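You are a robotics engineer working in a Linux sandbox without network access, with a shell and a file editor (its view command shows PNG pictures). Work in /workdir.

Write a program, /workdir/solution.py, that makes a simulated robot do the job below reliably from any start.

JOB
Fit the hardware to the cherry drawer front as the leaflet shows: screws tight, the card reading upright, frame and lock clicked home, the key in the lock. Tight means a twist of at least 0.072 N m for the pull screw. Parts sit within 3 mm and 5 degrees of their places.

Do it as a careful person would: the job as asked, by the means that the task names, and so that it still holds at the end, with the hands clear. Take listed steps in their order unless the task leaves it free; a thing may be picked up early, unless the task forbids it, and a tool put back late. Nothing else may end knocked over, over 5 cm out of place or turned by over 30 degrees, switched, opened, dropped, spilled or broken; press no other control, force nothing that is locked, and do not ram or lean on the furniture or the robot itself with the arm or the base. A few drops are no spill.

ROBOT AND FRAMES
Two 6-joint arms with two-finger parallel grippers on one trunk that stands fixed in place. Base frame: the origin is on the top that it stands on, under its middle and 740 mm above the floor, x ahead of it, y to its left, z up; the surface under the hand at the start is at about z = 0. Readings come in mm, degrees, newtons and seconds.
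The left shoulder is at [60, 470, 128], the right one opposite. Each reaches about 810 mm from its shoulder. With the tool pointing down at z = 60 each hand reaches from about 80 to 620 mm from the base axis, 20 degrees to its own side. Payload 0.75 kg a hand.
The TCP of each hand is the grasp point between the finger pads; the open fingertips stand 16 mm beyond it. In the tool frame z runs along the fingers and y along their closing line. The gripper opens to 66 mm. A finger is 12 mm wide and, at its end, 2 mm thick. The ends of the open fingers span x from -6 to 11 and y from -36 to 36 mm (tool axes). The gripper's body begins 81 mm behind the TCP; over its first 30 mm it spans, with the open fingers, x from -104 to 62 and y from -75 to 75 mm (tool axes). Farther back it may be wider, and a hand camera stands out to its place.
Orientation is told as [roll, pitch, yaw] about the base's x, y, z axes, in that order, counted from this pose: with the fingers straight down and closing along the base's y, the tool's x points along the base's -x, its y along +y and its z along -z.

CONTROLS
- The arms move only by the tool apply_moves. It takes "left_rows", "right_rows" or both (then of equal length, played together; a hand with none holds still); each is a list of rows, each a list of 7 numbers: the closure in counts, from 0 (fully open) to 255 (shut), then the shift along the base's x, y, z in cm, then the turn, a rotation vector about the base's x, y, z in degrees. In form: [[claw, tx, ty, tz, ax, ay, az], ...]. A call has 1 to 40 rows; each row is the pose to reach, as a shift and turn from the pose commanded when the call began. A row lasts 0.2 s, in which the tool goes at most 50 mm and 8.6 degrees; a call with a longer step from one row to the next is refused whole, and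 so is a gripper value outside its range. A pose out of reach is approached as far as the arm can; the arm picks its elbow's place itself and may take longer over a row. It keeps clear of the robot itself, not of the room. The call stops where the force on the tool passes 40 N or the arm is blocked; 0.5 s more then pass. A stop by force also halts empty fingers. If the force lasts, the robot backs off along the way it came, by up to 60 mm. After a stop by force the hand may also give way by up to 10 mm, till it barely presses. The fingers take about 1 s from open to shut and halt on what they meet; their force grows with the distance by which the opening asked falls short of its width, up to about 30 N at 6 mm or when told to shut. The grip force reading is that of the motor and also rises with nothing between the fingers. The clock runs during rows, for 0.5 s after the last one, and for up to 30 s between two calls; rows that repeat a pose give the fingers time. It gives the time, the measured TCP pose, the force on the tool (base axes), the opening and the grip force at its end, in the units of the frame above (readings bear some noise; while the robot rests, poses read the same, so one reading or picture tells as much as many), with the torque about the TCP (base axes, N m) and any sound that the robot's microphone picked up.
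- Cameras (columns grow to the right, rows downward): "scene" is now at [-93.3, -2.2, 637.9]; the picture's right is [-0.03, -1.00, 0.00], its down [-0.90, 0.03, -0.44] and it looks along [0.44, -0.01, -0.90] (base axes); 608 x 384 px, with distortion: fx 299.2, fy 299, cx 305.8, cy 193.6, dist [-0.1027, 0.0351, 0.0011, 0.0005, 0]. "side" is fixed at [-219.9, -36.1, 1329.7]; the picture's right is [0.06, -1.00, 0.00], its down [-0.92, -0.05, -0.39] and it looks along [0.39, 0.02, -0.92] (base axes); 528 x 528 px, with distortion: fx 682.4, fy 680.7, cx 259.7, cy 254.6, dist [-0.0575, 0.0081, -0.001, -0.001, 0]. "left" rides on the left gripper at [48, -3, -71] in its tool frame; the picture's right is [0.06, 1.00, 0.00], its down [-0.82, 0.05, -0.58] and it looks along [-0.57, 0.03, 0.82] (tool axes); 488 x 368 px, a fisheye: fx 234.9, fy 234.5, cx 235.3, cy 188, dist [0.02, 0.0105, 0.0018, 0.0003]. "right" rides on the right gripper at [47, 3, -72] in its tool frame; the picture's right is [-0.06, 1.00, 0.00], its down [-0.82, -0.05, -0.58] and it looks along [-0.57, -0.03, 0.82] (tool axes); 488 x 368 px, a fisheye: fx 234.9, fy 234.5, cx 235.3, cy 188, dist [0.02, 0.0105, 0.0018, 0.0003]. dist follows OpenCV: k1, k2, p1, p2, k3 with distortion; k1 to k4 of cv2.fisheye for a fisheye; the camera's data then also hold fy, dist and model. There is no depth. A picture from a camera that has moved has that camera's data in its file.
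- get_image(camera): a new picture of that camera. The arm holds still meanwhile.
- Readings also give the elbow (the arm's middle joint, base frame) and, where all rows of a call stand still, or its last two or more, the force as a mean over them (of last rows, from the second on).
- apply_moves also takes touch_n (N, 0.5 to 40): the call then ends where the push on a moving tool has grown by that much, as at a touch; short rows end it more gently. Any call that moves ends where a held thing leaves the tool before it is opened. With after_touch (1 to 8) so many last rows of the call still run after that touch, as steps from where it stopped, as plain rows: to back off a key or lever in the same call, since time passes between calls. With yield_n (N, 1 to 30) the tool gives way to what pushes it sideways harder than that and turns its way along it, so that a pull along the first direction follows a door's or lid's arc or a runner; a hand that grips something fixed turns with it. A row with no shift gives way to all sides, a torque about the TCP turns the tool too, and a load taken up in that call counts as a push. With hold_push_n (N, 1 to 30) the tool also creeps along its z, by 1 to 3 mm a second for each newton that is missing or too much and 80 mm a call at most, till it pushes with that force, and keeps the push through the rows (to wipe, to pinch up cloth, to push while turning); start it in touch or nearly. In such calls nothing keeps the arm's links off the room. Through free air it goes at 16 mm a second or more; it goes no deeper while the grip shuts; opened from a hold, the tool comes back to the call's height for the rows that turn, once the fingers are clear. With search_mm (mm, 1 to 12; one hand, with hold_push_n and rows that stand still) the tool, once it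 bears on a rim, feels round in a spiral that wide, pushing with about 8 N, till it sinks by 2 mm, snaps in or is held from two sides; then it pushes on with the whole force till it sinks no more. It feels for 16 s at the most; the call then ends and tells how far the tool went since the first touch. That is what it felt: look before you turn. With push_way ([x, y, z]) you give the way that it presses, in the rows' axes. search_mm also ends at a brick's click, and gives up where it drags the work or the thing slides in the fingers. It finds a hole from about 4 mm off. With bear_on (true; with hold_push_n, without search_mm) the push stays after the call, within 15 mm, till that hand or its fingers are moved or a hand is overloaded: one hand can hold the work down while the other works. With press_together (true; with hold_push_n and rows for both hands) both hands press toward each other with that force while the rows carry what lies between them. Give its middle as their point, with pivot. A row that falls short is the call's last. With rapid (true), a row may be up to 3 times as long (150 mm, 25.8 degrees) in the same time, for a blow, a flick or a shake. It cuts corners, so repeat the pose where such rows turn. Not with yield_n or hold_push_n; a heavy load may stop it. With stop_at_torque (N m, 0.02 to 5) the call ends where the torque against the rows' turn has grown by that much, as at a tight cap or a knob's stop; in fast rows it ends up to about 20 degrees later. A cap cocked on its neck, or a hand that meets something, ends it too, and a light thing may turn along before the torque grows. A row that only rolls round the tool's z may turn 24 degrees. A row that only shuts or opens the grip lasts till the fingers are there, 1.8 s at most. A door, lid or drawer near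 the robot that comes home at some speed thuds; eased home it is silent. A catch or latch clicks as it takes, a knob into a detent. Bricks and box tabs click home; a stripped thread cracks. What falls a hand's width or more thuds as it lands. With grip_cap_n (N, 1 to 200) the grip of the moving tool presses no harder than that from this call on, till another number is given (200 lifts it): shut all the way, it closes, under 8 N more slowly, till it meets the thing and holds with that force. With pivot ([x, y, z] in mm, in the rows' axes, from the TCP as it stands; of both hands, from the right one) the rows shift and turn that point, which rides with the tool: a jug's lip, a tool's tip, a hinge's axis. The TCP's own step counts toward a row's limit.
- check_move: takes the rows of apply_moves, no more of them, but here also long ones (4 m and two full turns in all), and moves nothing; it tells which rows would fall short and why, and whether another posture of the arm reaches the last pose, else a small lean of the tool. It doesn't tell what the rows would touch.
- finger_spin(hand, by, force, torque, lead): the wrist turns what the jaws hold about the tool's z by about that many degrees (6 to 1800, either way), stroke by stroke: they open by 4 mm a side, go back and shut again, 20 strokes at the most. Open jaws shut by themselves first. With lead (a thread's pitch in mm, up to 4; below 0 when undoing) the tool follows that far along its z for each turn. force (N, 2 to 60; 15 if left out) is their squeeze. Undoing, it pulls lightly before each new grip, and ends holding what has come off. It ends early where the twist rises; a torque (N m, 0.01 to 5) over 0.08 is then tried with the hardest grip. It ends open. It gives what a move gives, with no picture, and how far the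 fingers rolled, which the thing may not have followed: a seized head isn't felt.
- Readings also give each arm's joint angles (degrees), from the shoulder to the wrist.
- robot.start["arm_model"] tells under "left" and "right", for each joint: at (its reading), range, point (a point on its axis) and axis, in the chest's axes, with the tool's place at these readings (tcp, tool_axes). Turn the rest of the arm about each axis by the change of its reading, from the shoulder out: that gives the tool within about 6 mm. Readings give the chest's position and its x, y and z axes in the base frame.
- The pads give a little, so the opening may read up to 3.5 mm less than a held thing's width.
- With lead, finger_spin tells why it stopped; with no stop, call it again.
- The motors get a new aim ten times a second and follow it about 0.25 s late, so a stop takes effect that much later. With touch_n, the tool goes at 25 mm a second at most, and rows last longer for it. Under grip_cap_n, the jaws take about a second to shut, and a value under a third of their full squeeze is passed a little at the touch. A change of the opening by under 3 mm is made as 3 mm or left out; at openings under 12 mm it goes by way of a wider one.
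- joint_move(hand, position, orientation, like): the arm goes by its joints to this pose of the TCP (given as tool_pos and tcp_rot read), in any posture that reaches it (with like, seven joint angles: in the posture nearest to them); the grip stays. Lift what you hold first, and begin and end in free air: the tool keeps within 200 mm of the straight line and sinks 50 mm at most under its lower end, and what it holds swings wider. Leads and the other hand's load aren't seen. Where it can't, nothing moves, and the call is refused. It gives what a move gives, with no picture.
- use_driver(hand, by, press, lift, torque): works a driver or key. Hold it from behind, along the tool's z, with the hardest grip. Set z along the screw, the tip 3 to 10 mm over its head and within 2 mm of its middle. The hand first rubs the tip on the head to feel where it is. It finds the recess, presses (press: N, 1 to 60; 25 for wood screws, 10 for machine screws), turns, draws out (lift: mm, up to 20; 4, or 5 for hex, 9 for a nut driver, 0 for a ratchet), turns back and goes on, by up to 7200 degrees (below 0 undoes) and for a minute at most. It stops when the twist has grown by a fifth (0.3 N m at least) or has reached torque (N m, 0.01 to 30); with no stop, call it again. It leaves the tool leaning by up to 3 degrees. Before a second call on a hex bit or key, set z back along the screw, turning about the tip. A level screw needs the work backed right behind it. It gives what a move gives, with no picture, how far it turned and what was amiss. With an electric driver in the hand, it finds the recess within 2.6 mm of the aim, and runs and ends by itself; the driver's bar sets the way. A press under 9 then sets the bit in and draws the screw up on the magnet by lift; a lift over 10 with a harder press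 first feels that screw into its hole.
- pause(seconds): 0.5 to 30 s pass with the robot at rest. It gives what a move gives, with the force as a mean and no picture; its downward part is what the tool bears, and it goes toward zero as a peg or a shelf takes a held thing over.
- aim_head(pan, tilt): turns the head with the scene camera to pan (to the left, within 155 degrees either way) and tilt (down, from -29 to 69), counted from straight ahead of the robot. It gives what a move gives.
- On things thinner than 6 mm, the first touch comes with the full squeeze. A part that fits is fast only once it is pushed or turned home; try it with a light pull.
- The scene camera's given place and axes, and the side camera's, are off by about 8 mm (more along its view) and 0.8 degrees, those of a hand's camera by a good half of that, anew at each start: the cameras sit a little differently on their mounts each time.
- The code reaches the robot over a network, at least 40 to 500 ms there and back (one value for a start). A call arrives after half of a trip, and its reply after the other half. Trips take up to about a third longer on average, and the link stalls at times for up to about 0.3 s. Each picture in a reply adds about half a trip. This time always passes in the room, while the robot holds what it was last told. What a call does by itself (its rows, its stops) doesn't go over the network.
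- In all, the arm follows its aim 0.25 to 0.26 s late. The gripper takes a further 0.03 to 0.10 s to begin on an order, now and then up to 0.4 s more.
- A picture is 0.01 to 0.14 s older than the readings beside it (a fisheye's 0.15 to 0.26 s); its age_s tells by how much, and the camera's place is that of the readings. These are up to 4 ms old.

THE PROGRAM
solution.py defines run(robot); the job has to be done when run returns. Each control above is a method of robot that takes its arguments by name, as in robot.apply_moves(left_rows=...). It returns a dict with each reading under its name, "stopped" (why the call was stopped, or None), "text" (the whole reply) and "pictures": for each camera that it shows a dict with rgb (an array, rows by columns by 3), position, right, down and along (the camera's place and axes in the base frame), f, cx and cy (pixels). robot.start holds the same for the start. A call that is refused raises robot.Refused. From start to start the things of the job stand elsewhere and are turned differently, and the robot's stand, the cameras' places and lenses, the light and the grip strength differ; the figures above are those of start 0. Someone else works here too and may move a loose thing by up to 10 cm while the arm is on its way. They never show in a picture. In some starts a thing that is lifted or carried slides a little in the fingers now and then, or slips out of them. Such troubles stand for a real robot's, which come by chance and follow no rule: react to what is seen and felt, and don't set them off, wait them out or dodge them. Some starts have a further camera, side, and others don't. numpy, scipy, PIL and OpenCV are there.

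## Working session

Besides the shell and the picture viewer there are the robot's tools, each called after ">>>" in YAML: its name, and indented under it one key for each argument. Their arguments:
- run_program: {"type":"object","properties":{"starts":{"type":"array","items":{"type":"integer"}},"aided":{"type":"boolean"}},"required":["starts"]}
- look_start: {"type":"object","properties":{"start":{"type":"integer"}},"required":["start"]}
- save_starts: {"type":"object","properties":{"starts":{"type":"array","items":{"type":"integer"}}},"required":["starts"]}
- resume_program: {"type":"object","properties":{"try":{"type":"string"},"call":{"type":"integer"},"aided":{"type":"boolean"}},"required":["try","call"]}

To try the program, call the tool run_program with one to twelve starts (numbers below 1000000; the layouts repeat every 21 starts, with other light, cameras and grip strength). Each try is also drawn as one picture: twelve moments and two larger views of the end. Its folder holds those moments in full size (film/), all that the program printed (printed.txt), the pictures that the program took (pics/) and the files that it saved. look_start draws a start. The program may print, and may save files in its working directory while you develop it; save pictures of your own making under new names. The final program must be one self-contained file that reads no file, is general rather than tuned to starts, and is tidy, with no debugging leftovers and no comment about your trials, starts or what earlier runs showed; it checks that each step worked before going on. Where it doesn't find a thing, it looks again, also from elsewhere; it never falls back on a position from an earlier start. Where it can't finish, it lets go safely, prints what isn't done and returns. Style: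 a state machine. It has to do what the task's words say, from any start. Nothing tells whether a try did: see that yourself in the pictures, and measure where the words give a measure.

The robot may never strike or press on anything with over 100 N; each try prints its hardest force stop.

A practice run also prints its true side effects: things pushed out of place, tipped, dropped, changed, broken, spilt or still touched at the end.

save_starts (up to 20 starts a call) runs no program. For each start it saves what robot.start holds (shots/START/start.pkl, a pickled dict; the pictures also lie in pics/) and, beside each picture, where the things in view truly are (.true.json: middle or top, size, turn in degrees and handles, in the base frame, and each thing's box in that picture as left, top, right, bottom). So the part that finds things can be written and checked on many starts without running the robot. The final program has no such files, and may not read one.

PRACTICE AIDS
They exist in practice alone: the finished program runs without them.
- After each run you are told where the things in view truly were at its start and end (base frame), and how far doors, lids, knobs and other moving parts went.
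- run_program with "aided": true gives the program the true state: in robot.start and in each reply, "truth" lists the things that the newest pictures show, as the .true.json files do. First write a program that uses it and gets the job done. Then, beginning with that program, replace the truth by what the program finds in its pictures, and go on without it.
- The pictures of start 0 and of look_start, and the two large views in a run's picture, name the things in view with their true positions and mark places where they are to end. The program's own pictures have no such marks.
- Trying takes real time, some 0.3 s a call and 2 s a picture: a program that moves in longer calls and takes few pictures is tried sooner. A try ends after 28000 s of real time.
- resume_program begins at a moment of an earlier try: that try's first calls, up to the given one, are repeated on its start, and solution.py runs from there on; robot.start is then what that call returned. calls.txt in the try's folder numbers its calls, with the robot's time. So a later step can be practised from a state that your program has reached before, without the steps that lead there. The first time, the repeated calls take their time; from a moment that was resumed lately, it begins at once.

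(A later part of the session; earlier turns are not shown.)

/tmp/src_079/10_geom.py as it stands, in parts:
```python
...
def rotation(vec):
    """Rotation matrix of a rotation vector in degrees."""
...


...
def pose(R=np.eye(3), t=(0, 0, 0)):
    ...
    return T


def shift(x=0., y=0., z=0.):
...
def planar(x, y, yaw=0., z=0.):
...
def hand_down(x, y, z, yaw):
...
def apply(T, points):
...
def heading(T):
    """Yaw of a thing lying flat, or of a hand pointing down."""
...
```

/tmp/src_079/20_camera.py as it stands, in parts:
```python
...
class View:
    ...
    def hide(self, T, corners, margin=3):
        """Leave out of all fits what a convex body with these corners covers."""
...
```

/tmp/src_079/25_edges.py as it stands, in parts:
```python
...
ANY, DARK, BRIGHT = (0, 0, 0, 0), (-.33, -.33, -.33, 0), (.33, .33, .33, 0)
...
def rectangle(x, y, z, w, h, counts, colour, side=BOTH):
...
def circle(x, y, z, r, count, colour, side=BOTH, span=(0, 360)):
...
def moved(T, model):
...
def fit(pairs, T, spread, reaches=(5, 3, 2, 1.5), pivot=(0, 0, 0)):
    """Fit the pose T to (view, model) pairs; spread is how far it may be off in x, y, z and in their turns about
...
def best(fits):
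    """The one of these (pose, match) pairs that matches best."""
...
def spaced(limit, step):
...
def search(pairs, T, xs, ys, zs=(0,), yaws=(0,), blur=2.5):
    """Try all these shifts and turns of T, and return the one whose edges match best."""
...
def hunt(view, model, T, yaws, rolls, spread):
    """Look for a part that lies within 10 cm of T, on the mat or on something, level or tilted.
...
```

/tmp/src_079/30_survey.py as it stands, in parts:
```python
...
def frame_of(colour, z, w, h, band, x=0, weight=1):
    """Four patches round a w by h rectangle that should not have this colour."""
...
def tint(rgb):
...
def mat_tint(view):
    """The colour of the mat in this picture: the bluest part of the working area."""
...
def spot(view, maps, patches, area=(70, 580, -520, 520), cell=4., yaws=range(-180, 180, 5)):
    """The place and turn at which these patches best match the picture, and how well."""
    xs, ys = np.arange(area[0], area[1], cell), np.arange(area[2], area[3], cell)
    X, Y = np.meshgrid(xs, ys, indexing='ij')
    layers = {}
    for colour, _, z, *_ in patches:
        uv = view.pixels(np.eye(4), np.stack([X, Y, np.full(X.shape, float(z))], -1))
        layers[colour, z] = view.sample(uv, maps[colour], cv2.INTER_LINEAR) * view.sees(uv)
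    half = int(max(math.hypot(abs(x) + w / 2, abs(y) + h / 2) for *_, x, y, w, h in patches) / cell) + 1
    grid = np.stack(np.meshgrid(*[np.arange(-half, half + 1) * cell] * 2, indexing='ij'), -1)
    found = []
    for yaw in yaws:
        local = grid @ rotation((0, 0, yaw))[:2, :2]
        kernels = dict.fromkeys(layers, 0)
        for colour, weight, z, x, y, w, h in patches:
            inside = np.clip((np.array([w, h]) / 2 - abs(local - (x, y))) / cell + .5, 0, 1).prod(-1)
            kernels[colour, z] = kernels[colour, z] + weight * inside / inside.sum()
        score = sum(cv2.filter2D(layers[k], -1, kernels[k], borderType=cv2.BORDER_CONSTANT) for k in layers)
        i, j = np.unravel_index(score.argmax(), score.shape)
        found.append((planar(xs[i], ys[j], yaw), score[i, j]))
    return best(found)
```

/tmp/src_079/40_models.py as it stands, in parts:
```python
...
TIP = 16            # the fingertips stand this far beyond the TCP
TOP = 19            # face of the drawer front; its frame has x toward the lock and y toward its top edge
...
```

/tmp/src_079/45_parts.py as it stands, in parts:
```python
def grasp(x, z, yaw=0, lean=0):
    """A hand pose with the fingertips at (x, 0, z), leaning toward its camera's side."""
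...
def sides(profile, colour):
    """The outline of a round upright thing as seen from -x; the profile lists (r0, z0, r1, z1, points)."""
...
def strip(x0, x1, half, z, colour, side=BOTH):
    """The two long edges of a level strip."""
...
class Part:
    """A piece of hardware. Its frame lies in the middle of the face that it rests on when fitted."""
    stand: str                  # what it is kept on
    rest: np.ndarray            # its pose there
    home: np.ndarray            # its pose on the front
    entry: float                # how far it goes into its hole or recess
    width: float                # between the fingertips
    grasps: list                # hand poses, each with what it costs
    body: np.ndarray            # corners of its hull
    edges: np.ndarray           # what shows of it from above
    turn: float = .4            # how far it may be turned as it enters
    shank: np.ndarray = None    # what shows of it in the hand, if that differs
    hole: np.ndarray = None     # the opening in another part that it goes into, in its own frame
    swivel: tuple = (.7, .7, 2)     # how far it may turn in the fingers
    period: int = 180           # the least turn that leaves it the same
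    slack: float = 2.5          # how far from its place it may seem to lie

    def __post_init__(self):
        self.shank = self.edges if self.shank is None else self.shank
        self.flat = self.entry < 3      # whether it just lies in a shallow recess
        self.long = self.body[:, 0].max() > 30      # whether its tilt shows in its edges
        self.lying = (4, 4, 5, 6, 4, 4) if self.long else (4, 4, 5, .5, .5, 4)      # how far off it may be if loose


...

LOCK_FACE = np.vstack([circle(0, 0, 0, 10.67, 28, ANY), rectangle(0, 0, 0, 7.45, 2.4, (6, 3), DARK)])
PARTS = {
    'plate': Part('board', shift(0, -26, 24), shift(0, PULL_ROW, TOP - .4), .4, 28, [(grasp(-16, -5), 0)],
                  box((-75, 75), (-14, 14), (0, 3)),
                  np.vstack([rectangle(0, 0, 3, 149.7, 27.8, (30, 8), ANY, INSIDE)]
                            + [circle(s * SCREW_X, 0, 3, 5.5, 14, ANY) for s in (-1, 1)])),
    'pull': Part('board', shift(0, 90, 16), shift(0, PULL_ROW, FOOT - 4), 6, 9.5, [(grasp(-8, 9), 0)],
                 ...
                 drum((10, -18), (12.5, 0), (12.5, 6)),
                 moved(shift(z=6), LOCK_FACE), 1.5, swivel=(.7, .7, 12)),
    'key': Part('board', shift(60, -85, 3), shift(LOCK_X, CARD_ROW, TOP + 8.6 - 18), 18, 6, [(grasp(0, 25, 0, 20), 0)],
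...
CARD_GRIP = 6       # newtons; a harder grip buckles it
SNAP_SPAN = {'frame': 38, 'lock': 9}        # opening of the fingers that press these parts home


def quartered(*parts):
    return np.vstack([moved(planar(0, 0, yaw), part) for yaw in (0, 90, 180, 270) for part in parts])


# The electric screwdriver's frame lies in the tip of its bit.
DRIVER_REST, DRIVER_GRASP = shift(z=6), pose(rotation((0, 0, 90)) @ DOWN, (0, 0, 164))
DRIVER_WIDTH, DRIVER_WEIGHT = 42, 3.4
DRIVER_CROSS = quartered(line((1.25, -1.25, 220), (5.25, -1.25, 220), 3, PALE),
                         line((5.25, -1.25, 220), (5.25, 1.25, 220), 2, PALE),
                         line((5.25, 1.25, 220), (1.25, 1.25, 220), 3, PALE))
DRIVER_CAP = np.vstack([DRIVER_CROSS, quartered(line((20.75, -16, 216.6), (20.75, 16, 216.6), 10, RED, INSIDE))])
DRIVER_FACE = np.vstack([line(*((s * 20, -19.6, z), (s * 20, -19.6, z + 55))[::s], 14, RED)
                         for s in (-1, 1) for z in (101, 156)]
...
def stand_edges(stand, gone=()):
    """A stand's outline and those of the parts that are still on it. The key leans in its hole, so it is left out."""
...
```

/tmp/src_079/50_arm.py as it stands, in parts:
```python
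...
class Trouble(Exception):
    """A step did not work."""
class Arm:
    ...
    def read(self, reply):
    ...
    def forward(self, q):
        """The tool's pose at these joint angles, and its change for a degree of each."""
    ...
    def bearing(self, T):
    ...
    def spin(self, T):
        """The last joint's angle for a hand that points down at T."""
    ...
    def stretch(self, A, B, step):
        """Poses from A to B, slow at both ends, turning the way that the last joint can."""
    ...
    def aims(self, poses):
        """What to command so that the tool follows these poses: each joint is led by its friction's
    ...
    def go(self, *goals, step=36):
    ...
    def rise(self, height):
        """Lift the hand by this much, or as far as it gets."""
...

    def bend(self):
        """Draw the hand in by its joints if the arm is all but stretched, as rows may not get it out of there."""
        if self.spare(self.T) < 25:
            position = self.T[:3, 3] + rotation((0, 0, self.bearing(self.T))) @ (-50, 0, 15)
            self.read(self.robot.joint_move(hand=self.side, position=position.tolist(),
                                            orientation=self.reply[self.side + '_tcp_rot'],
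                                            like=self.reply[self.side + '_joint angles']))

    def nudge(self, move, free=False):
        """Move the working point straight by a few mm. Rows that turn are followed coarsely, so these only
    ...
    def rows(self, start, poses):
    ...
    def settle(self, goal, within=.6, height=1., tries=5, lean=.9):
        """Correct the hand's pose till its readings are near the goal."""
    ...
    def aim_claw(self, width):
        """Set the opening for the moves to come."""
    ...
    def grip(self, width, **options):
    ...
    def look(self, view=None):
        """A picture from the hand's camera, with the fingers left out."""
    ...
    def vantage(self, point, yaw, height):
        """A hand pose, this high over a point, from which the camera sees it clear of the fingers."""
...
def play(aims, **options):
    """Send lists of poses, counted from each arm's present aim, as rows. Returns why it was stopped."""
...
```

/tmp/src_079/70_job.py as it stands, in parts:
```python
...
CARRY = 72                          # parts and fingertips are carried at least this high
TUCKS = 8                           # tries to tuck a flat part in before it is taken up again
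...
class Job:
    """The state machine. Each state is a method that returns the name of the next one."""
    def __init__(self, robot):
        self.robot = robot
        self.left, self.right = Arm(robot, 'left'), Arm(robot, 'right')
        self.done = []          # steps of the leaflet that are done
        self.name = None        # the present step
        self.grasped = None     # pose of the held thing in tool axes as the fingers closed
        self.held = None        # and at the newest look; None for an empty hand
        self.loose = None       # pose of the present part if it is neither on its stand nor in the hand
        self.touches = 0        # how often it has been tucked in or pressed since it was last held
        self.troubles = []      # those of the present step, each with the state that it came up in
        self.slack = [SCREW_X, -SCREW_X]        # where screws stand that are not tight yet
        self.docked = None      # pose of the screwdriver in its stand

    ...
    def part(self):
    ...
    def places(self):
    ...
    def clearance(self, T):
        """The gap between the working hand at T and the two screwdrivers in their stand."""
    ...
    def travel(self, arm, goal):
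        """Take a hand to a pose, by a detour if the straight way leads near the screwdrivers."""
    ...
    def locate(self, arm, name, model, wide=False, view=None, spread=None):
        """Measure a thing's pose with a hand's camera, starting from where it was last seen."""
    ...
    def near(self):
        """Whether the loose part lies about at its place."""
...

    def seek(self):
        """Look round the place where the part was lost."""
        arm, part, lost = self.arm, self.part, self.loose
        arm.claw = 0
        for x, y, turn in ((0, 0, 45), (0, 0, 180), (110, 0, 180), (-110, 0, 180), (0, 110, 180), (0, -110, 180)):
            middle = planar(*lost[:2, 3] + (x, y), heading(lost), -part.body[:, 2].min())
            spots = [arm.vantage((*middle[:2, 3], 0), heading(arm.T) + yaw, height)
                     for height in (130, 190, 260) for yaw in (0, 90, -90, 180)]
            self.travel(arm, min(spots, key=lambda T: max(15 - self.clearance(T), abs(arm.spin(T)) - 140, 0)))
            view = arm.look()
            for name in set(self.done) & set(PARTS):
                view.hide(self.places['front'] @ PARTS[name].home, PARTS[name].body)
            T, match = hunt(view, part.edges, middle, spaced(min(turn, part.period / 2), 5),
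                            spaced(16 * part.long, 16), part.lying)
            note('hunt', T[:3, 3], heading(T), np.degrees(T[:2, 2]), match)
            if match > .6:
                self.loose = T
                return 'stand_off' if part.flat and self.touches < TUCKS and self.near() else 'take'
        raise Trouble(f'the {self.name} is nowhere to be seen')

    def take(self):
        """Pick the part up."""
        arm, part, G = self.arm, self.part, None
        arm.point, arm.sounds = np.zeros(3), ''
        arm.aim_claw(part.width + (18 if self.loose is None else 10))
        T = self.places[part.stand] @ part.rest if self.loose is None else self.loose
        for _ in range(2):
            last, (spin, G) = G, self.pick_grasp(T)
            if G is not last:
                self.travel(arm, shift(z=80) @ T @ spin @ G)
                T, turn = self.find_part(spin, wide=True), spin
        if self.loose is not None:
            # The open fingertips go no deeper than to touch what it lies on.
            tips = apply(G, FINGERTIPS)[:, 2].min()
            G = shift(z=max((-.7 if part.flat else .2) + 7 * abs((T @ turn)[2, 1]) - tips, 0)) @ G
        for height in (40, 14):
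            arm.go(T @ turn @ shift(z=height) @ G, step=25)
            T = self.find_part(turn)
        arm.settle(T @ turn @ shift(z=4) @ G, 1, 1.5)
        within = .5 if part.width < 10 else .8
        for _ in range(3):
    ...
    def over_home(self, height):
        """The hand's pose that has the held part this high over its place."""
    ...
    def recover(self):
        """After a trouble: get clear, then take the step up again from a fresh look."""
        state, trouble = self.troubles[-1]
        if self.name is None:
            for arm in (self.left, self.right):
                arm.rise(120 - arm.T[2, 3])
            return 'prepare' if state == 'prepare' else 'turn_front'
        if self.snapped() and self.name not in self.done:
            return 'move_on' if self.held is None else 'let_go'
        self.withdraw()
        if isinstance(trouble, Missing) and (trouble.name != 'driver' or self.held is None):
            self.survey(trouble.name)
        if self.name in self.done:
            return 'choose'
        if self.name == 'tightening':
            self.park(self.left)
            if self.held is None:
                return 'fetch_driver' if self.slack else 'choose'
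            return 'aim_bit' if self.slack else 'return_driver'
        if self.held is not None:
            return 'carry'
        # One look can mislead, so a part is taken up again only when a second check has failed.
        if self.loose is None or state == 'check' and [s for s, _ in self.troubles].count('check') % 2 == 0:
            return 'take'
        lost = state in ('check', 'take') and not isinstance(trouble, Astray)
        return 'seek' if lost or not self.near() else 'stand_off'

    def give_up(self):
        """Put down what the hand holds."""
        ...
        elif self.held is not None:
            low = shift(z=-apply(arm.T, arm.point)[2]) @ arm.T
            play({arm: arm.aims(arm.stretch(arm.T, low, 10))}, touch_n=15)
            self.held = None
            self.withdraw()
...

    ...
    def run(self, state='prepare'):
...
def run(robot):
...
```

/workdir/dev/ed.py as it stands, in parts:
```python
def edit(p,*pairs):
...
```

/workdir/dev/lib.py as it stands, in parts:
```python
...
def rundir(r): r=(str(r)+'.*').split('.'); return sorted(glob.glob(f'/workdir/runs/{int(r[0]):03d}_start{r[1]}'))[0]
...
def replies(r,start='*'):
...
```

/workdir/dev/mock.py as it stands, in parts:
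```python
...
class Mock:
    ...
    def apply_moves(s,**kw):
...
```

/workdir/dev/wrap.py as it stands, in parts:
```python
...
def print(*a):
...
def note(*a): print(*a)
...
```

View /tmp/m.png

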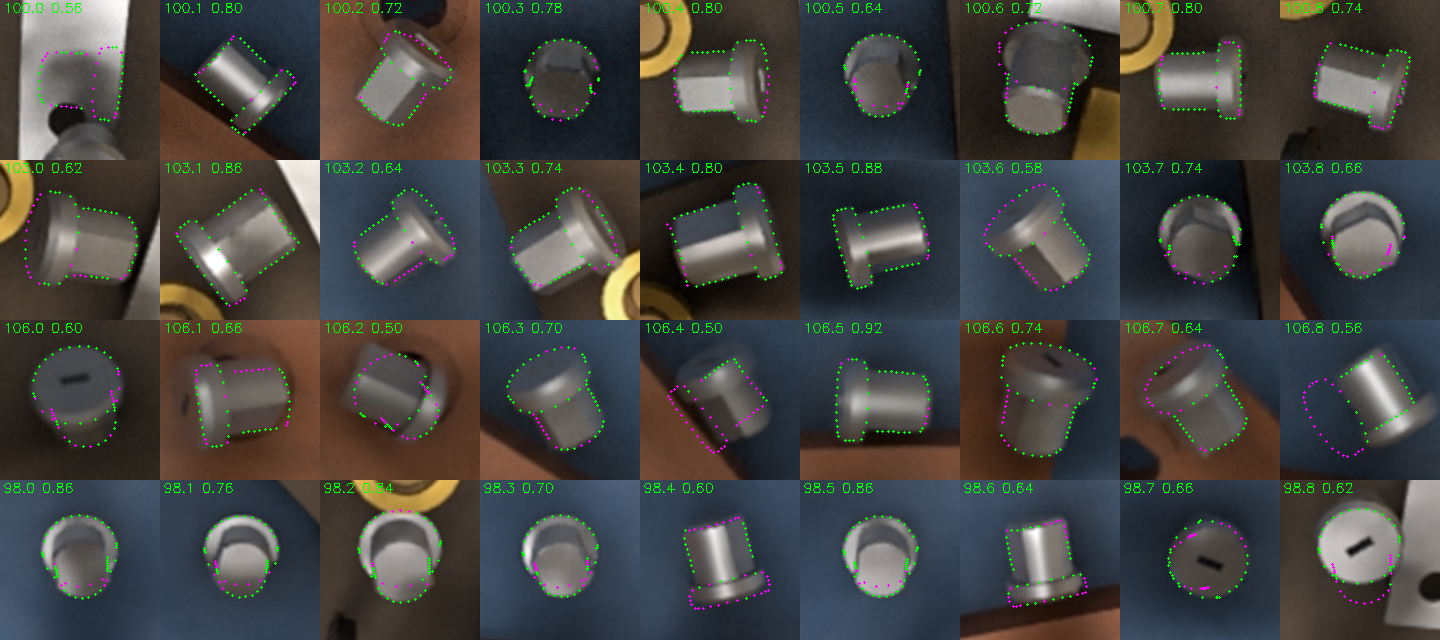

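```bash
cd /workdir && python3 - <<'EOF'
import glob,re,numpy as np
v=[]
for f in glob.glob('runs/07[1-9]_*/log.txt'):
    st=''; m=[]
    for l in open(f):
        if l.startswith('==='): st=' '.join(l.split()[1:3])
        if st=='take lock' and ' find_part match' in l: m.append(float(l.split()[3]))
    if m: v.append((min(m[:2]),min(m),f[5:16]))
print(sorted(v)[:8],len(v))
EOF
cat > /tmp/e2.py <<'EOF'
exec(open('dev/ed.py').read())
edit('src/30_survey.py',
('''    return best(found)
''','''    return best(found)


def find_steel(view, point, span):
    """Where a small steel thing lies round this point, at its height, and how well it stands out."""
    tints, (x, y, z) = tint(view.image) - mat_tint(view), point
    steel = np.float32((abs(tints[..., 0] - .45) < .16) & (tints[..., 2] > -.5))
    patches = [('steel', 1, z, 0, 0, 14, 14)] + frame_of('steel', z, 34, 34, 8, weight=2)
    T, score = spot(view, {'steel': steel}, patches, (x - span, x + span, y - span, y + span), 2, (0,))
    return shift(z=z) @ T, score
'''))
edit('src/45_parts.py',
('''SNAP_SPAN = {'frame': 38, 'lock': 9}        # opening of the fingers that press these parts home
''','''SNAP_SPAN = {'frame': 38, 'lock': 9}        # opening of the fingers that press these parts home
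CLEARING = shift(0, 62, 16)     # a free spot on the board, where a fallen lock is stood up
FALLEN = [planar(0, 0, yaw) @ pose(rotation((0, tilt, 0))) @ shift(z=6)         # how it may lie about its middle
          for tilt, yaws in ((79, range(0, 360, 15)), (180, (0,))) for yaw in yaws]


def lock_outline(eye):
    """The outline that the lock shows from this point of its frame."""
    far = 0 if eye[2] > 0 else 180
    model = np.vstack([sides([(9, -16.5, 9, -4, 7), (12, 1, 12, 5, 3)], ANY),
                       circle(0, 0, 5.6, 11.5, 12, ANY, span=(far - 80, far + 80)),
                       circle(0, 0, .3, 11.8, 8, ANY, span=(far + 100, far + 260)),
                       circle(0, 0, -17.7, 8.7, 10, ANY, span=(far + 100, far + 260))])
    return moved(planar(0, 0, math.degrees(math.atan2(-eye[1], -eye[0]))), model)
'''))
edit('src/50_arm.py',
('''    def bend(self):''','''    def touch_down(self):
        """Lower the hand till it, or what it holds, meets something."""
        goal = shift(z=-6 - apply(self.T, (0, 0, TIP))[2]) @ self.T
        play({self: self.aims(self.stretch(self.T, goal, 10))}, touch_n=12)

    def bend(self):'''))
edit('src/70_job.py',
('''# how often it has been tucked in or pressed since it was last held''','''# how often it has been tucked in, pressed or set down since it was last taken'''),
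('''            if match > .6:
                self.loose = T
                return 'stand_off' if part.flat and self.touches < TUCKS and self.near() else 'take'
        raise Trouble(f'the {self.name} is nowhere to be seen')
''','''            if match > (.8 if self.name == 'lock' else .6):
                self.loose = T
                return 'stand_off' if part.flat and self.touches < TUCKS and self.near() else 'take'
            if self.name == 'lock':
                view.hide(self.places['board'] @ PARTS['key'].rest, PARTS['key'].body, 6)
                T, score = find_steel(view, middle[:3, 3], 100)
                note('steel', T[:3, 3], score)
                if score > .6:
                    self.loose = T
                    return 'stand_up' if norm((inv(self.places['board'] @ CLEARING) @ T)[:2, 3]) < 40 else 'gather'
        raise Trouble(f'the {self.name} is nowhere to be seen')

    def pinch(self, T):
        """Shut the fingers on the fallen lock, which lies at T, and lift it."""
        arm = self.arm
        arm.grip(0, grip_cap_n=200)
        note('width', arm.width)
        if arm.width < 10:
            raise Trouble('the fingers missed the lock')
        self.held = inv(arm.T) @ T
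        arm.rise(CARRY + TIP - arm.T[2, 3])

    def gather(self):
        """Pick the fallen lock up as it lies. The fingers close along the front's edge, or another way if that fails."""
        arm, yaw = self.arm, heading(self.places['front']) - 90 + 60 * ((len(self.troubles) - 1) % 3)
        arm.aim_claw(48)
        self.travel(arm, hand_down(*self.loose[:2, 3], 90, yaw))
        self.loose, _ = find_steel(arm.look(), self.loose[:3, 3], 30)
        arm.settle(hand_down(*self.loose[:2, 3], 65, yaw), 2, 3, lean=3)
        arm.touch_down()
        note('touch', apply(arm.T, (0, 0, TIP)))
        arm.nudge((0, 0, 3))
        self.pinch(self.loose)
        return 'set_down'

    def stand_up(self):
        """Take the lock, fallen over on the board, with the hand leaning toward its face."""
        arm = self.arm
        arm.aim_claw(42)
        self.travel(arm, hand_down(*self.loose[:2, 3], 90, arm.bearing(arm.T)))
        view = arm.look()
        board = self.locate(arm, 'board', stand_edges('board', self.done), True, view)
        middle, _ = find_steel(view, (*self.loose[:2, 3], (board @ CLEARING)[2, 3] + 11), 30)
        fits = []
        for lie in FALLEN:
            pairs = [(view, moved(lie, lock_outline((inv(middle @ lie) @ view.T)[:3, 3])))]
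            T, match = fit(pairs, search(pairs, middle, spaced(7, 1), spaced(7, 1), blur=1.5), (3, 3, 1, 2, 2, 8))
            fits.append((T @ lie, match))
        T, match = best(fits)
        middle = planar(*apply(T, (0, 0, -4))[:2], heading(T), middle[2, 3])
        goal = min(middle @ grasp(0, -3, 0, -30), middle @ grasp(0, -3, 180, 30), key=lambda H: abs(arm.spin(H)))
        note('fallen', middle[:3, 3], heading(T), T[:3, 2], match, 'spin', arm.spin(goal))
        arm.go(shift(z=50) @ goal)
        arm.settle(shift(z=25) @ goal, 1.5, 2, lean=3)
        arm.settle(goal, 1.5, 1.5, 3, lean=3)
        self.pinch(T)
        return 'set_down'

    def set_down(self):
        """Put the lock on the board's free spot, as upright as the hand can lean for it."""
        arm, spot = self.arm, self.places['board'] @ CLEARING
        lean = np.clip(math.degrees(math.atan2(-self.held[0, 2], -self.held[2, 2])), -40, 40)
        yaw = arm.bearing(spot @ grasp(0, 0)) + (90 if lean < -10 else -90)
        high = shift(*spot[:2, 3]) @ grasp(0, CARRY, yaw, lean)
        arm.go(high)
        arm.go(shift(z=-20) @ high)
        arm.touch_down()
        note('touch', lean, apply(arm.T, (0, 0, TIP)) - spot[:3, 3])
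        arm.grip(48)
        self.loose, self.held, arm.point = spot, None, np.zeros(3)
        arm.go(high)
        self.touches += 1
        if self.touches > TUCKS:
            raise Trouble('the lock does not stay upright')
        return 'seek'
'''),
('''        if self.held is not None:
            return 'carry'
''','''        righting = self.name == 'lock' and state in ('insert', 'gather', 'stand_up', 'set_down')
        if self.held is not None:
            return 'set_down' if righting else 'carry'
'''),
('''        lost = state in ('check', 'take') and not isinstance(trouble, Astray)
''','''        lost = righting or state in ('check', 'take') and not isinstance(trouble, Astray)
'''),
('''            low = shift(z=-apply(arm.T, arm.point)[2]) @ arm.T
            play({arm: arm.aims(arm.stretch(arm.T, low, 10))}, touch_n=15)
''','''            arm.touch_down()
'''))
EOF
grep -c "return best(found)$" src/30_survey.py; python3 /tmp/e2.py && python3 build.py resume=runs/078_start99/state_0559.pkl
```

```text
[(0.78, 0.78, '078_start10'), (0.87, 0.87, '074_start73'), (0.89, 0.89, '071_start72'), (0.96, 0.85, '078_start10'), (0.96, 0.93, '074_start74'), (0.96, 0.93, '074_start76'), (0.96, 0.93, '074_start84'), (0.96, 0.96, '071_start69')] 31
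1
```

>>> resume_program:
  try: "078_start99"
  call: 559
  aided: true

```text
start 99: the program ran to its end; ended at 1176 s after 196 calls; force stops 0; side effects: none; picture: runs/081_start99/film.png
truly, at the start (base frame, mm): cherry drawer front middle [318.0, -34.0, 10.0], turned -101.0 degrees; pull backplate middle [287.0, 280.0, 26.0], turned -82.0 degrees; drawer pull middle [402.0, 296.0, 31.0], turned -82.0 degrees; label card middle [176.0, -376.0, 31.0], turned -67.0 degrees; lock ring middle [229.0, 272.0, 26.0], turned -82.0 degrees; drawer key middle [238.0, 213.0, 25.0], turned -82.0 degrees; pull screw middle [235.0, -265.0, 32.0], turned -101.0 degrees; pull screw middle [274.0, -273.0, 32.0], turned -101.0 degrees; card frame middle [348.0, 289.0, 16.0], turned -82.0 degrees; drawer lock middle [221.0, 332.0, 16.0], turned -82.0 degrees; hardware board middle [313.0, 284.0, 14.0], turned -82.0 degrees; screw block middle [255.0, -269.0, 15.0], turned -101.0 degrees; electric cross screwdriver middle [430.0, -343.0, 159.0], turned -107.0 degrees; drawer front leaflet middle [661.0, -48.0, 133.0], turned -105.0 degrees; way bar (green end pushed in: it drives in; red: o middle [425.0, -341.0, 108.0], slid to 5.0 (shut -5.0, open 5.0); electric cross screwdriver shaft middle [431.0, -342.0, 55.0], turned to -0.0 degrees (shut 0.0, open 360.0)
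truly, at the end (base frame, mm): cherry drawer front middle [272.0, -17.0, 10.0], turned 5.0 degrees; pull backplate middle [275.0, -51.0, 20.0], turned 5.0 degrees; drawer pull middle [276.0, -52.0, 36.0], turned 5.0 degrees; label card middle [270.0, 15.0, 18.0], turned 5.0 degrees; lock ring middle [384.0, 25.0, 20.0], turned 3.0 degrees; drawer key middle [384.0, 25.0, 31.0], turned 6.0 degrees; pull screw middle [216.0, -57.0, 19.0], turned -13.0 degrees; pull screw middle [335.0, -46.0, 19.0], turned 160.0 degrees; card frame middle [269.0, 15.0, 19.0], turned 5.0 degrees; drawer lock middle [384.0, 25.0, 16.0], turned -174.0 degrees; cross screwdriver middle [407.0, -423.0, 101.0], turned -107.0 degrees; electric cross screwdriver middle [430.0, -344.0, 159.0], turned -106.0 degrees; way bar (green end pushed in: it drives in; red: o middle [425.0, -342.0, 108.0], slid to 5.0 (shut -5.0, open 5.0); card rest middle [176.0, -376.0, 15.0], turned -67.0 degrees; tool block middle [419.0, -383.0, 35.0], turned -107.0 degrees; electric cross screwdriver shaft middle [431.0, -343.0, 55.0], turned to -4896.4 degrees (shut 0.0, open 360.0)
truly, parts that move: way bar (green end pushed in: it drives in; red: o slides from -5 (shut) to 5 (open) mm: 5 at the start, 5 to 5 on the way, 5 at the end; electric cross screwdriver shaft turns from 0 (shut) to 360 (open) degrees: -0 at the start, -4896.4 to -0 on the way, -4896.4 at the end
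607 Trouble in take: the fingers missed the lock
625 Trouble in take: the fingers missed the lock
755 All the hardware is fitted.
```

```bash
cd /workdir && cat > dev/lk.py <<'EOF'
"""lk.py run.start [from] [to]: states, notes and the lock's true pose"""
from lib import *
import re
r=sys.argv[1]; lo=int(sys.argv[2]) if len(sys.argv)>2 else 0; hi=int(sys.argv[3]) if len(sys.argv)>3 else 9999
tr={}; last=None
for n,k,kw,o in replies(*r.split('.')):
    for t in o.get('truth') or []:
        if t['name']=='drawer lock': tr[n]=t
n=0; on=False
for l in open(rundir(r)+'/log.txt'):
    m=re.match(r'(\d+) ',l)
    if m:
        n=int(m[1])
        if n in tr and lo<=n<=hi:
            t=tr[n]; s=(t['centre'],t['yaw'],t['tilt'])
            if on and (last is None or norm(np.subtract(s[0],last[0]))>2.5 or abs(s[2]-last[2])>3): print('   TRUE',n,*s); last=s
        if 'stopped in' in l and 'touch' not in l and lo<=n<=hi: print('  ',l[:150])
    if not lo<=n<=hi: continue
    if l.startswith('==='):
        w=l.split(); on=w[1] in('seek','gather','stand_up','set_down','take','recover') and w[2]=='lock'
        if w[2]=='lock' and w[1] not in('lift','let_go','move_on','choose'): print(w[1],'@'+w[5])
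    elif l.startswith('>') and on and not re.match('> (lean|grasp gap|truth|held)',l): print('   ',re.sub(' +',' ',re.sub(r'(\.\d\d)\d+',r'\1',l[2:150])).strip())
EOF
python3 dev/lk.py 81.99
```

```text
seek @561
   TRUE 562 [220.0, 336.0, 22.0] -84.0 51
    hunt [230.89 285.02 42.6 ] -110.34 [-0.04 0.13] 0.65
    steel [225.51 330.31 18. ] 0.99
gather @563
    touch [228.45 335.03 15.7 ]
   TRUE 569 [222.0, 332.0, 23.0] -97.0 51
    width 22.6
   TRUE 570 [222.0, 331.0, 77.0] -98.0 51
set_down @570
   TRUE 571 [377.0, 295.0, 77.0] 104.0 51
   TRUE 572 [378.0, 296.0, 58.0] 105.0 50
   TRUE 573 [376.0, 296.0, 27.0] 141.0 82
    touch -0.22 [-2.63 -1.15 1.29]
seek @575
    hunt [317.35 246.26 38.38] -87.11 [ 0.06 -0.04] 0.39
    steel [372.3 288.91 18. ] 1.0
stand_up @577
    fallen [380.26 289.88 25.38] -115.10 [-0.42 -0.9 0.13] 0.8 spin -68.12
    width 20.4
   TRUE 586 [375.0, 295.0, 73.0] 140.0 82
set_down @586
   TRUE 587 [384.0, 291.0, 85.0] 92.0 13
   TRUE 588 [386.0, 289.0, 68.0] 93.0 13
   TRUE 589 [387.0, 287.0, 29.0] 93.0 13
    touch 40.0 [-0.23 -2.96 0.37]
   TRUE 590 [389.0, 289.0, 28.0] 87.0 0
seek @591
    hunt [389.76 284.98 34.58] -89.34 [-0.06 -0.02] 0.97
take @593
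    grasp [-0.28 0.13 -0.52]
    width 0.0
    Trouble in take: the fingers missed the lock
recover @607
seek @609
    hunt [391.85 283.69 33.03] -94.16 [ 0.04 -0.09] 0.93
take @611
    grasp [-1.54 0.33 0.2 ]
    width 0.0
    Trouble in take: the fingers missed the lock
recover @625
seek @627
    hunt [391.05 283.36 32.42] -91.72 [ 0.02 -0.08] 0.93
take @629
    grasp [ 0.5 -0.29 -0.57]
    width 22.5
carry @646
insert @650
check @673
```

```bash
cd /workdir && awk '/=== take lock after call 593/,/=== recover/' runs/081_start99/log.txt | grep "fit\|apply" | cut -c1-170 | sed 's/  */ /g' | head -30; n=$(awk '/=== take lock after call 593/,/=== recover/' runs/081_start99/log.txt | grep -o "fit[0-9]*" | tr -d 'fit' | awk 'NR%2==0' | tr '\n' ' '); python3 dev/show.py 81.99 $n sc=2 crop=235,130,130,110 cols=5
```

```text
594 961.4 apply_moves [] l [391.2, 283.9, 128.5] [2.9, 2.4, -89.3] F[-5.3, 4.0, -2.3] w34.0 g0.0 
 fit30 best match 0.89 d [ 1.85 1.51 -1.7 ] [ 0.01 0.04 -1.1 ] at [391.3 283.15 32.88] yaw -90.44 tilt [-0.07 -0.06]
 fit31 best match 0.89 d [-0.36 -0.39 -1.25] [-0. 0.03 -0.16] at [391.31 283.28 33.32] yaw -92.50 tilt [-0.06 -0.05]
596 963.4 apply_moves [] l [390.8, 283.3, 89.6] [3.1, 1.9, -90.4] F[3.3, -3.8, 1.1] w34.0 g0.1 
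 fit32 best match 0.76 d [-0.73 -0.6 2.77] [-0.01 0.02 -1.25] at [390.69 283.89 35.66] yaw -91.70 tilt [-0.06 -0.08]
 fit33 best match 0.78 d [-2.97 -0.52 9.59] [-0.01 -0.08 -3.38] at [390.38 287.05 42.48] yaw -87.83 tilt [-0.07 0.02]
598 965.2 apply_moves [] l [390.5, 285.8, 72.5] [3.1, 2.4, -88.1] F[-2.2, 2.6, -1.0] w34.0 g0.0 
 fit34 best match 0.83 d [-0.68 -0.26 0.49] [ 0.04 0.04 -2.1 ] at [390.1 287.72 42.96] yaw -89.92 tilt [-0.11 -0.02]
 fit35 best match 0.83 d [-0.72 -0.3 0.65] [ 0.05 0.06 -0.71] at [390.09 287.77 43.13] yaw -91.54 tilt [-0.12 -0.03]
600 967.1 apply_moves [] l [390.7, 288.0, 65.0] [3.2, 1.9, -89.3] F[-0.4, 0.2, 0.0] w34.0 g0.0 
601 968.9 apply_moves [] l [389.8, 288.4, 61.6] [3.4, 1.8, -89.4] F[-3.1, 2.3, -0.3] w34.0 g0.1 
602 970.7 apply_moves [] l [389.4, 287.5, 63.0] [3.2, 1.9, -89.4] F[4.7, -2.1, -0.7] w34.0 g0.0 
603 972.7 apply_moves [] l [389.7, 287.2, 59.1] [3.9, 1.5, -89.5] F[0.5, -0.1, 3.6] w34.0 g0.1 
604 974.1 apply_moves [] l [390.3, 287.6, 59.7] [3.2, 2.1, -90.0] F[-1.7, 1.9, 0.6] w34.0 g0.0 
605 975.7 apply_moves [] l [390.0, 287.8, 58.7] [3.2, 2.1, -90.0] F[2.1, 0.1, 1.5] w34.0 g0.1 
 fit36 best match 0.80 d [-0.38 -0.18 -1. ] [ 0.02 0.03 -0.86] at [389.92 288.1 41.97] yaw -90.78 tilt [-0.13 -0.05]
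 fit37 best match 0.80 d [-0.4 -0.23 -0.9 ] [0. 0.04 2.58] at [389.91 288.14 42.07] yaw -93.35 tilt [-0.11 -0.05]
607 977.2 apply_moves [('grip_cap_n', 200)] l [390.0, 287.7, 58.7] [3.2, 2.1, -89.5] F[0.2, 0.7, -0.9] w0.0 g25.9 
```

View /tmp/m.png

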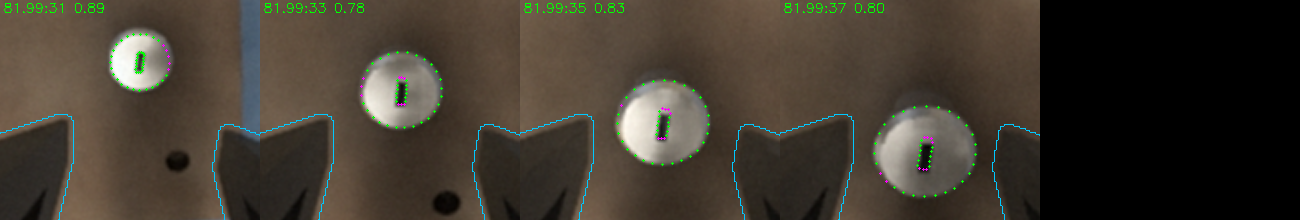

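```bash
cd /workdir && python3 - <<'EOF'
s=open('src/70_job.py').read()
a=s.index('    def seek(self):'); b=s.index('    def take(self):')
new='''    def look_round(self):
        """A picture from the working hand, with the fitted parts and the waiting key left out."""
        view = self.arm.look()
        for name in set(self.done) & set(PARTS):
            view.hide(self.places['front'] @ PARTS[name].home, PARTS[name].body)
        if self.name != 'key':
            view.hide(self.places['board'] @ PARTS['key'].rest, PARTS['key'].body)
        return view

    def seek(self):
        """Look round the place where the part was lost. The lock may lie any way up, so its colour has to tell it."""
        arm, part, lost = self.arm, self.part, self.loose
        arm.claw = 0
        for x, y, turn in ((0, 0, 45), (0, 0, 180), (110, 0, 180), (-110, 0, 180), (0, 110, 180), (0, -110, 180)):
            middle = planar(*lost[:2, 3] + (x, y), heading(lost), -part.body[:, 2].min())
            spots = [arm.vantage((*middle[:2, 3], 0), heading(arm.T) + yaw, height)
                     for height in (130, 190, 260) for yaw in (0, 90, -90, 180)]
            self.travel(arm, min(spots, key=lambda T: max(15 - self.clearance(T), abs(arm.spin(T)) - 140, 0)))
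            if self.name == 'lock':
                T, match = find_steel(self.look_round(), middle[:3, 3], 100)
            else:
                T, match = hunt(self.look_round(), part.edges, middle, spaced(min(turn, part.period / 2), 5),
                                spaced(16 * part.long, 16), part.lying)
            note('hunt', T[:3, 3], heading(T), np.degrees(T[:2, 2]), match)
            if match > .6:
                self.loose = T
                if part.flat and self.touches < TUCKS and self.near():
                    return 'stand_off'
                return 'gather' if self.name == 'lock' else 'take'
        raise Trouble(f'the {self.name} is nowhere to be seen')

    def spot_lock(self, view, height):
        """Find the fallen lock's middle, which lies this high, near where it was."""
        T, score = find_steel(view, (*self.loose[:2, 3], height), 45)
        note('steel', T[:3, 3], score)
        if score < .5:
            raise Trouble('the lock is not where it lay')
        return T

    def pinch(self):
        """Shut the fingers on the fallen lock and lift it."""
        arm = self.arm
        arm.grip(0, grip_cap_n=200)
        note('width', arm.width)
        if arm.width < 10:
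            raise Trouble('the fingers missed the lock')
        self.held = inv(arm.T) @ self.loose
        arm.rise(CARRY + TIP - arm.T[2, 3])

    def gather(self):
        """Pick the fallen lock up as it lies: first with the fingers closing along the front, then in other ways."""
        arm, yaw = self.arm, heading(self.places['front']) - 90 + 60 * (self.gatherings % 3)
        self.gatherings += 1
        arm.aim_claw(48)
        self.travel(arm, hand_down(*self.loose[:2, 3], 90, yaw))
        self.loose = self.spot_lock(self.look_round(), TOP)
        arm.settle(hand_down(*self.loose[:2, 3], 65, yaw), 2, 3, lean=3)
        arm.touch_down()
        note('touch', apply(arm.T, (0, 0, TIP)))
        arm.nudge((0, 0, 4))
        self.pinch()
        return 'set_down'

    def set_down(self):
        """Put the lock on the board's free spot, as upright as the hand can lean for it."""
        arm, place = self.arm, self.places['board'] @ CLEARING
        lean = np.clip(math.degrees(math.atan2(-self.held[0, 2], -self.held[2, 2])), -40, 40)
        yaw = arm.bearing(place @ DOWN_AT) + (90 if lean < -10 else -90)
        high = shift(*place[:2, 3]) @ grasp(0, CARRY, yaw, lean)
        arm.go(high, shift(z=-20) @ high)
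        arm.touch_down()
        note('touch', lean, apply(arm.T, (0, 0, TIP)) - place[:3, 3])
        arm.grip(48)
        self.loose, self.held, arm.point = place, None, np.zeros(3)
        arm.go(high)
        self.touches += 1
        if self.touches > TUCKS:
            raise Trouble('the lock does not stay upright')
        return 'stand_up'

    def stand_up(self):
        """See how the lock lies on the board. Unless it is upright, take it with the hand leaning toward its face."""
        arm = self.arm
        arm.aim_claw(42)
        self.travel(arm, hand_down(*self.loose[:2, 3], 90, arm.bearing(arm.T)))
        view = self.look_round()
        top = (self.locate(arm, 'board', stand_edges('board', self.done), True, view) @ CLEARING)[2, 3]
        pairs = [(view, moved(shift(z=6), KEYHOLE))]
        T = search(pairs, self.spot_lock(view, top + 18), spaced(7, .7), spaced(7, .7), yaws=spaced(90, 10), blur=1)
        self.loose, match = fit(pairs, T, self.part.lying)
        note('keyhole', self.loose[:3, 3], heading(self.loose), match)
        if match > .7:
            return 'take'
        middle, fits = self.spot_lock(view, top + 11), []
        for lie in FALLEN:
            pairs = [(view, moved(lie, lock_outline((inv(middle @ lie) @ view.T)[:3, 3])))]
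            T, match = fit(pairs, search(pairs, middle, spaced(7, 1), spaced(7, 1), blur=1.5), (3, 3, 1, 2, 2, 8))
            fits.append((T @ lie, match))
        self.loose, match = best(fits)
        middle = planar(*apply(self.loose, (0, 0, -4))[:2], heading(self.loose), top + 11)
        goal = min(middle @ grasp(0, -3, 0, -30), middle @ grasp(0, -3, 180, 30), key=lambda T: abs(arm.spin(T)))
        note('fallen', middle[:3, 3], heading(self.loose), self.loose[:3, 2], match, 'spin', arm.spin(goal))
        arm.go(shift(z=50) @ goal)
        arm.settle(shift(z=25) @ goal, 1.5, 2, lean=3)
        arm.settle(goal, 1.5, 1.5, 3, lean=3)
        self.pinch()
        return 'set_down'

'''
s=s[:a]+new.replace('place @ DOWN_AT','place @ grasp(0, 0)')+s[b:]
open('src/70_job.py','w').write(s)
exec(open('dev/ed.py').read())
edit('src/70_job.py',
('''        self.troubles = []      # those''','''        self.gatherings = 0     # how often the fingers have gone down for a fallen lock
        self.troubles = []      # those'''),
('''        if self.loose is not None:
            # The open fingertips go''','''        if self.loose is not None and self.name != 'lock':
            # The open fingertips go'''))
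edit('src/45_parts.py',
('''LOCK_FACE = np.vstack([circle(0, 0, 0, 10.67, 28, ANY), rectangle(0, 0, 0, 7.45, 2.4, (6, 3), DARK)])
''','''KEYHOLE = rectangle(0, 0, 0, 7.45, 2.4, (6, 3), DARK)
LOCK_FACE = np.vstack([circle(0, 0, 0, 10.67, 28, ANY), KEYHOLE])
'''),
('''    slack: float = 2.5          # how far from its place it may seem to lie
''','''    slack: float = 2.5          # how far from its place it may seem to lie
    depth: float = 5            # how far its apparent size may change the height at which it is thought to lie
'''),
('''        self.lying = (4, 4, 5, 6, 4, 4) if self.long else (4, 4, 5, .5, .5, 4)      # how far off it may be if loose
''','''        self.lying = (4, 4, self.depth, *((6, 4) if self.long else (.5, .5)), 4)    # how far off it may be if loose
'''),
('''1.5, swivel=(.7, .7, 12)),''','''1.5, swivel=(.7, .7, 12), depth=.2),'''))
EOF
cat > /tmp/drop2.py <<'EOF'
import random
_carry=Job.carry; NDROP=[0]; _rnd=random.Random(int(time.time())) if 0 else random.Random(SEED if 'SEED' in globals() else 1)
def _drop(self):
    if self.name!='lock' or NDROP[0]>=5: return _carry(self)
    arm=self.arm; NDROP[0]+=1; rnd=random.Random(int(abs(arm.T[0,3])*1000))
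    poses=arm.stretch(arm.T,self.over_home(CARRY-TOP+18),45); aims=arm.aims(poses)
    k=int(rnd.uniform(0,.85)*len(aims)); rows=arm.rows(arm.forward(arm.aim)[0],aims)[:min(k+5,40)]
    for r in rows[k:]: r[0]=120
    arm.read(self.robot.apply_moves(left_rows=rows))
    self.troubles=[]; self.gatherings=0; arm.grip(0)
    raise Trouble('sim drop %d at %.2f'%(NDROP[0],k/len(aims)))
Job.carry=_drop
EOF
sed -i 's/^_carry=.*/_carry=Job.carry; NDROP=[0]/' /tmp/drop2.py
python3 build.py resume=runs/078_start99/state_0559.pkl extra=/tmp/drop2.py stop=choose
```

```text
(no output)
```

>>> resume_program:
  try: "078_start99"
  call: 559
  aided: true

```text
start 99: the program ran to its end; ended at 882 s after 4 calls; force stops 0; side effects: none; picture: runs/082_start99/film.png
truly, at the start (base frame, mm): cherry drawer front middle [318.0, -34.0, 10.0], turned -101.0 degrees; pull backplate middle [287.0, 280.0, 26.0], turned -82.0 degrees; drawer pull middle [402.0, 296.0, 31.0], turned -82.0 degrees; label card middle [176.0, -376.0, 31.0], turned -67.0 degrees; lock ring middle [229.0, 272.0, 26.0], turned -82.0 degrees; drawer key middle [238.0, 213.0, 25.0], turned -82.0 degrees; pull screw middle [235.0, -265.0, 32.0], turned -101.0 degrees; pull screw middle [274.0, -273.0, 32.0], turned -101.0 degrees; card frame middle [348.0, 289.0, 16.0], turned -82.0 degrees; drawer lock middle [221.0, 332.0, 16.0], turned -82.0 degrees; hardware board middle [313.0, 284.0, 14.0], turned -82.0 degrees; screw block middle [255.0, -269.0, 15.0], turned -101.0 degrees; electric cross screwdriver middle [430.0, -343.0, 159.0], turned -107.0 degrees; drawer front leaflet middle [661.0, -48.0, 133.0], turned -105.0 degrees; way bar (green end pushed in: it drives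 in; red: o middle [425.0, -341.0, 108.0], slid to 5.0 (shut -5.0, open 5.0); electric cross screwdriver shaft middle [431.0, -342.0, 55.0], turned to -0.0 degrees (shut 0.0, open 360.0)
truly, at the end (base frame, mm): cherry drawer front middle [272.0, -17.0, 10.0], turned 5.0 degrees; pull backplate middle [275.0, -51.0, 20.0], turned 5.0 degrees; drawer pull middle [276.0, -52.0, 36.0], turned 5.0 degrees; label card middle [270.0, 15.0, 18.0], turned 5.0 degrees; lock ring middle [384.0, 25.0, 20.0], turned 5.0 degrees; drawer key middle [234.0, 216.0, 25.0], turned -83.0 degrees; pull screw middle [216.0, -57.0, 19.0], turned -13.0 degrees; pull screw middle [335.0, -46.0, 19.0], turned 159.0 degrees; card frame middle [269.0, 15.0, 19.0], turned 5.0 degrees; drawer lock middle [220.0, 336.0, 22.0], turned -84.0 degrees; hardware board middle [312.0, 285.0, 14.0], turned -82.0 degrees; cross screwdriver middle [407.0, -423.0, 101.0], turned -107.0 degrees; electric cross screwdriver middle [430.0, -344.0, 159.0], turned -106.0 degrees; way bar (green end pushed in: it drives in; red: o middle [425.0, -342.0, 108.0], slid to 5.0 (shut -5.0, open 5.0); card rest middle [176.0, -376.0, 15.0], turned -67.0 degrees; tool block middle [419.0, -383.0, 35.0], turned -107.0 degrees
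truly, parts that move: way bar (green end pushed in: it drives in; red: o slides from -5 (shut) to 5 (open) mm: 5 at the start, 5 to 5 on the way, 5 at the end; electric cross screwdriver shaft turns from 0 (shut) to 360 (open) degrees: -0 at the start, -0 to -0 on the way, -0 at the end
EXC AttributeError("'Job' object has no attribute 'gatherings'")
```

```bash
cd /workdir && python3 - <<'EOF'
exec(open('dev/ed.py').read())
edit('src/70_job.py',
('''        self.gatherings = 0     # how often the fingers have gone down for a fallen lock
''',''),
('''60 * (self.gatherings % 3)
        self.gatherings += 1
''','''60 * (self.touches % 3)
'''),
('''        arm = self.arm
        arm.grip(0, grip_cap_n=200)
        note('width', arm.width)
        if arm.width < 10:''','''        arm = self.arm
        arm.grip(0, grip_cap_n=200)
        self.touches += 1
        note('width', arm.width)
        if arm.width < 10:'''),
('''        arm.go(high)
        self.touches += 1
''','''        arm.go(high)
'''),
('tucked in, pressed or set down since it was last taken','tucked in, pressed or pinched since it was last taken'))
EOF
sed -i 's/self.gatherings=0; //' /tmp/drop2.py; python3 build.py resume=runs/078_start99/state_0559.pkl extra=/tmp/drop2.py stop=choose
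```

```text
(no output)
```

>>> resume_program:
  try: "078_start99"
  call: 559
  aided: true

```text
start 99: the program ran to its end; ended at 1276 s after 198 calls; force stops 3, the hardest at 46 N; side effects: none; picture: runs/083_start99/film.png
truly, at the start (base frame, mm): cherry drawer front middle [318.0, -34.0, 10.0], turned -101.0 degrees; pull backplate middle [287.0, 280.0, 26.0], turned -82.0 degrees; drawer pull middle [402.0, 296.0, 31.0], turned -82.0 degrees; label card middle [176.0, -376.0, 31.0], turned -67.0 degrees; lock ring middle [229.0, 272.0, 26.0], turned -82.0 degrees; drawer key middle [238.0, 213.0, 25.0], turned -82.0 degrees; pull screw middle [235.0, -265.0, 32.0], turned -101.0 degrees; pull screw middle [274.0, -273.0, 32.0], turned -101.0 degrees; card frame middle [348.0, 289.0, 16.0], turned -82.0 degrees; drawer lock middle [221.0, 332.0, 16.0], turned -82.0 degrees; hardware board middle [313.0, 284.0, 14.0], turned -82.0 degrees; screw block middle [255.0, -269.0, 15.0], turned -101.0 degrees; electric cross screwdriver middle [430.0, -343.0, 159.0], turned -107.0 degrees; drawer front leaflet middle [661.0, -48.0, 133.0], turned -105.0 degrees; way bar (green end pushed in: it drives in; red: o middle [425.0, -341.0, 108.0], slid to 5.0 (shut -5.0, open 5.0); electric cross screwdriver shaft middle [431.0, -342.0, 55.0], turned to -0.0 degrees (shut 0.0, open 360.0)
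truly, at the end (base frame, mm): cherry drawer front middle [272.0, -17.0, 10.0], turned 5.0 degrees; pull backplate middle [275.0, -51.0, 20.0], turned 5.0 degrees; drawer pull middle [276.0, -52.0, 36.0], turned 5.0 degrees; label card middle [270.0, 15.0, 18.0], turned 5.0 degrees; lock ring middle [384.0, 25.0, 20.0], turned 5.0 degrees; drawer key middle [233.0, 216.0, 25.0], turned -83.0 degrees; pull screw middle [216.0, -57.0, 19.0], turned -13.0 degrees; pull screw middle [335.0, -46.0, 19.0], turned 159.0 degrees; card frame middle [269.0, 15.0, 19.0], turned 5.0 degrees; drawer lock middle [397.0, 297.0, 26.0], turned -23.0 degrees; cross screwdriver middle [407.0, -423.0, 101.0], turned -107.0 degrees; electric cross screwdriver middle [430.0, -344.0, 159.0], turned -106.0 degrees; drawer front leaflet middle [738.0, -101.0, 133.0], turned -94.0 degrees; way bar (green end pushed in: it drives in; red: o middle [425.0, -342.0, 108.0], slid to 5.0 (shut -5.0, open 5.0); card rest middle [176.0, -376.0, 15.0], turned -67.0 degrees; tool block middle [419.0, -383.0, 35.0], turned -107.0 degrees
truly, parts that move: way bar (green end pushed in: it drives in; red: o slides from -5 (shut) to 5 (open) mm: 5 at the start, 5 to 5 on the way, 5 at the end; electric cross screwdriver shaft turns from 0 (shut) to 360 (open) degrees: -0 at the start, -0 to -0 on the way, -0 at the end
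614 Trouble in take: the lock is not where it lay
669 Trouble in carry: sim drop 1 at 0.67
716 Trouble in carry: sim drop 2 at 0.08
726 Trouble in gather: the lock is not where it lay
735 Trouble in gather: the left arm was stopped: stopped in row 3 (left hand): the force on the tool pas
751 Trouble in gather: the fingers missed the lock
EXC IndexError('index -1 is out of bounds for axis 0 with size 0')
```

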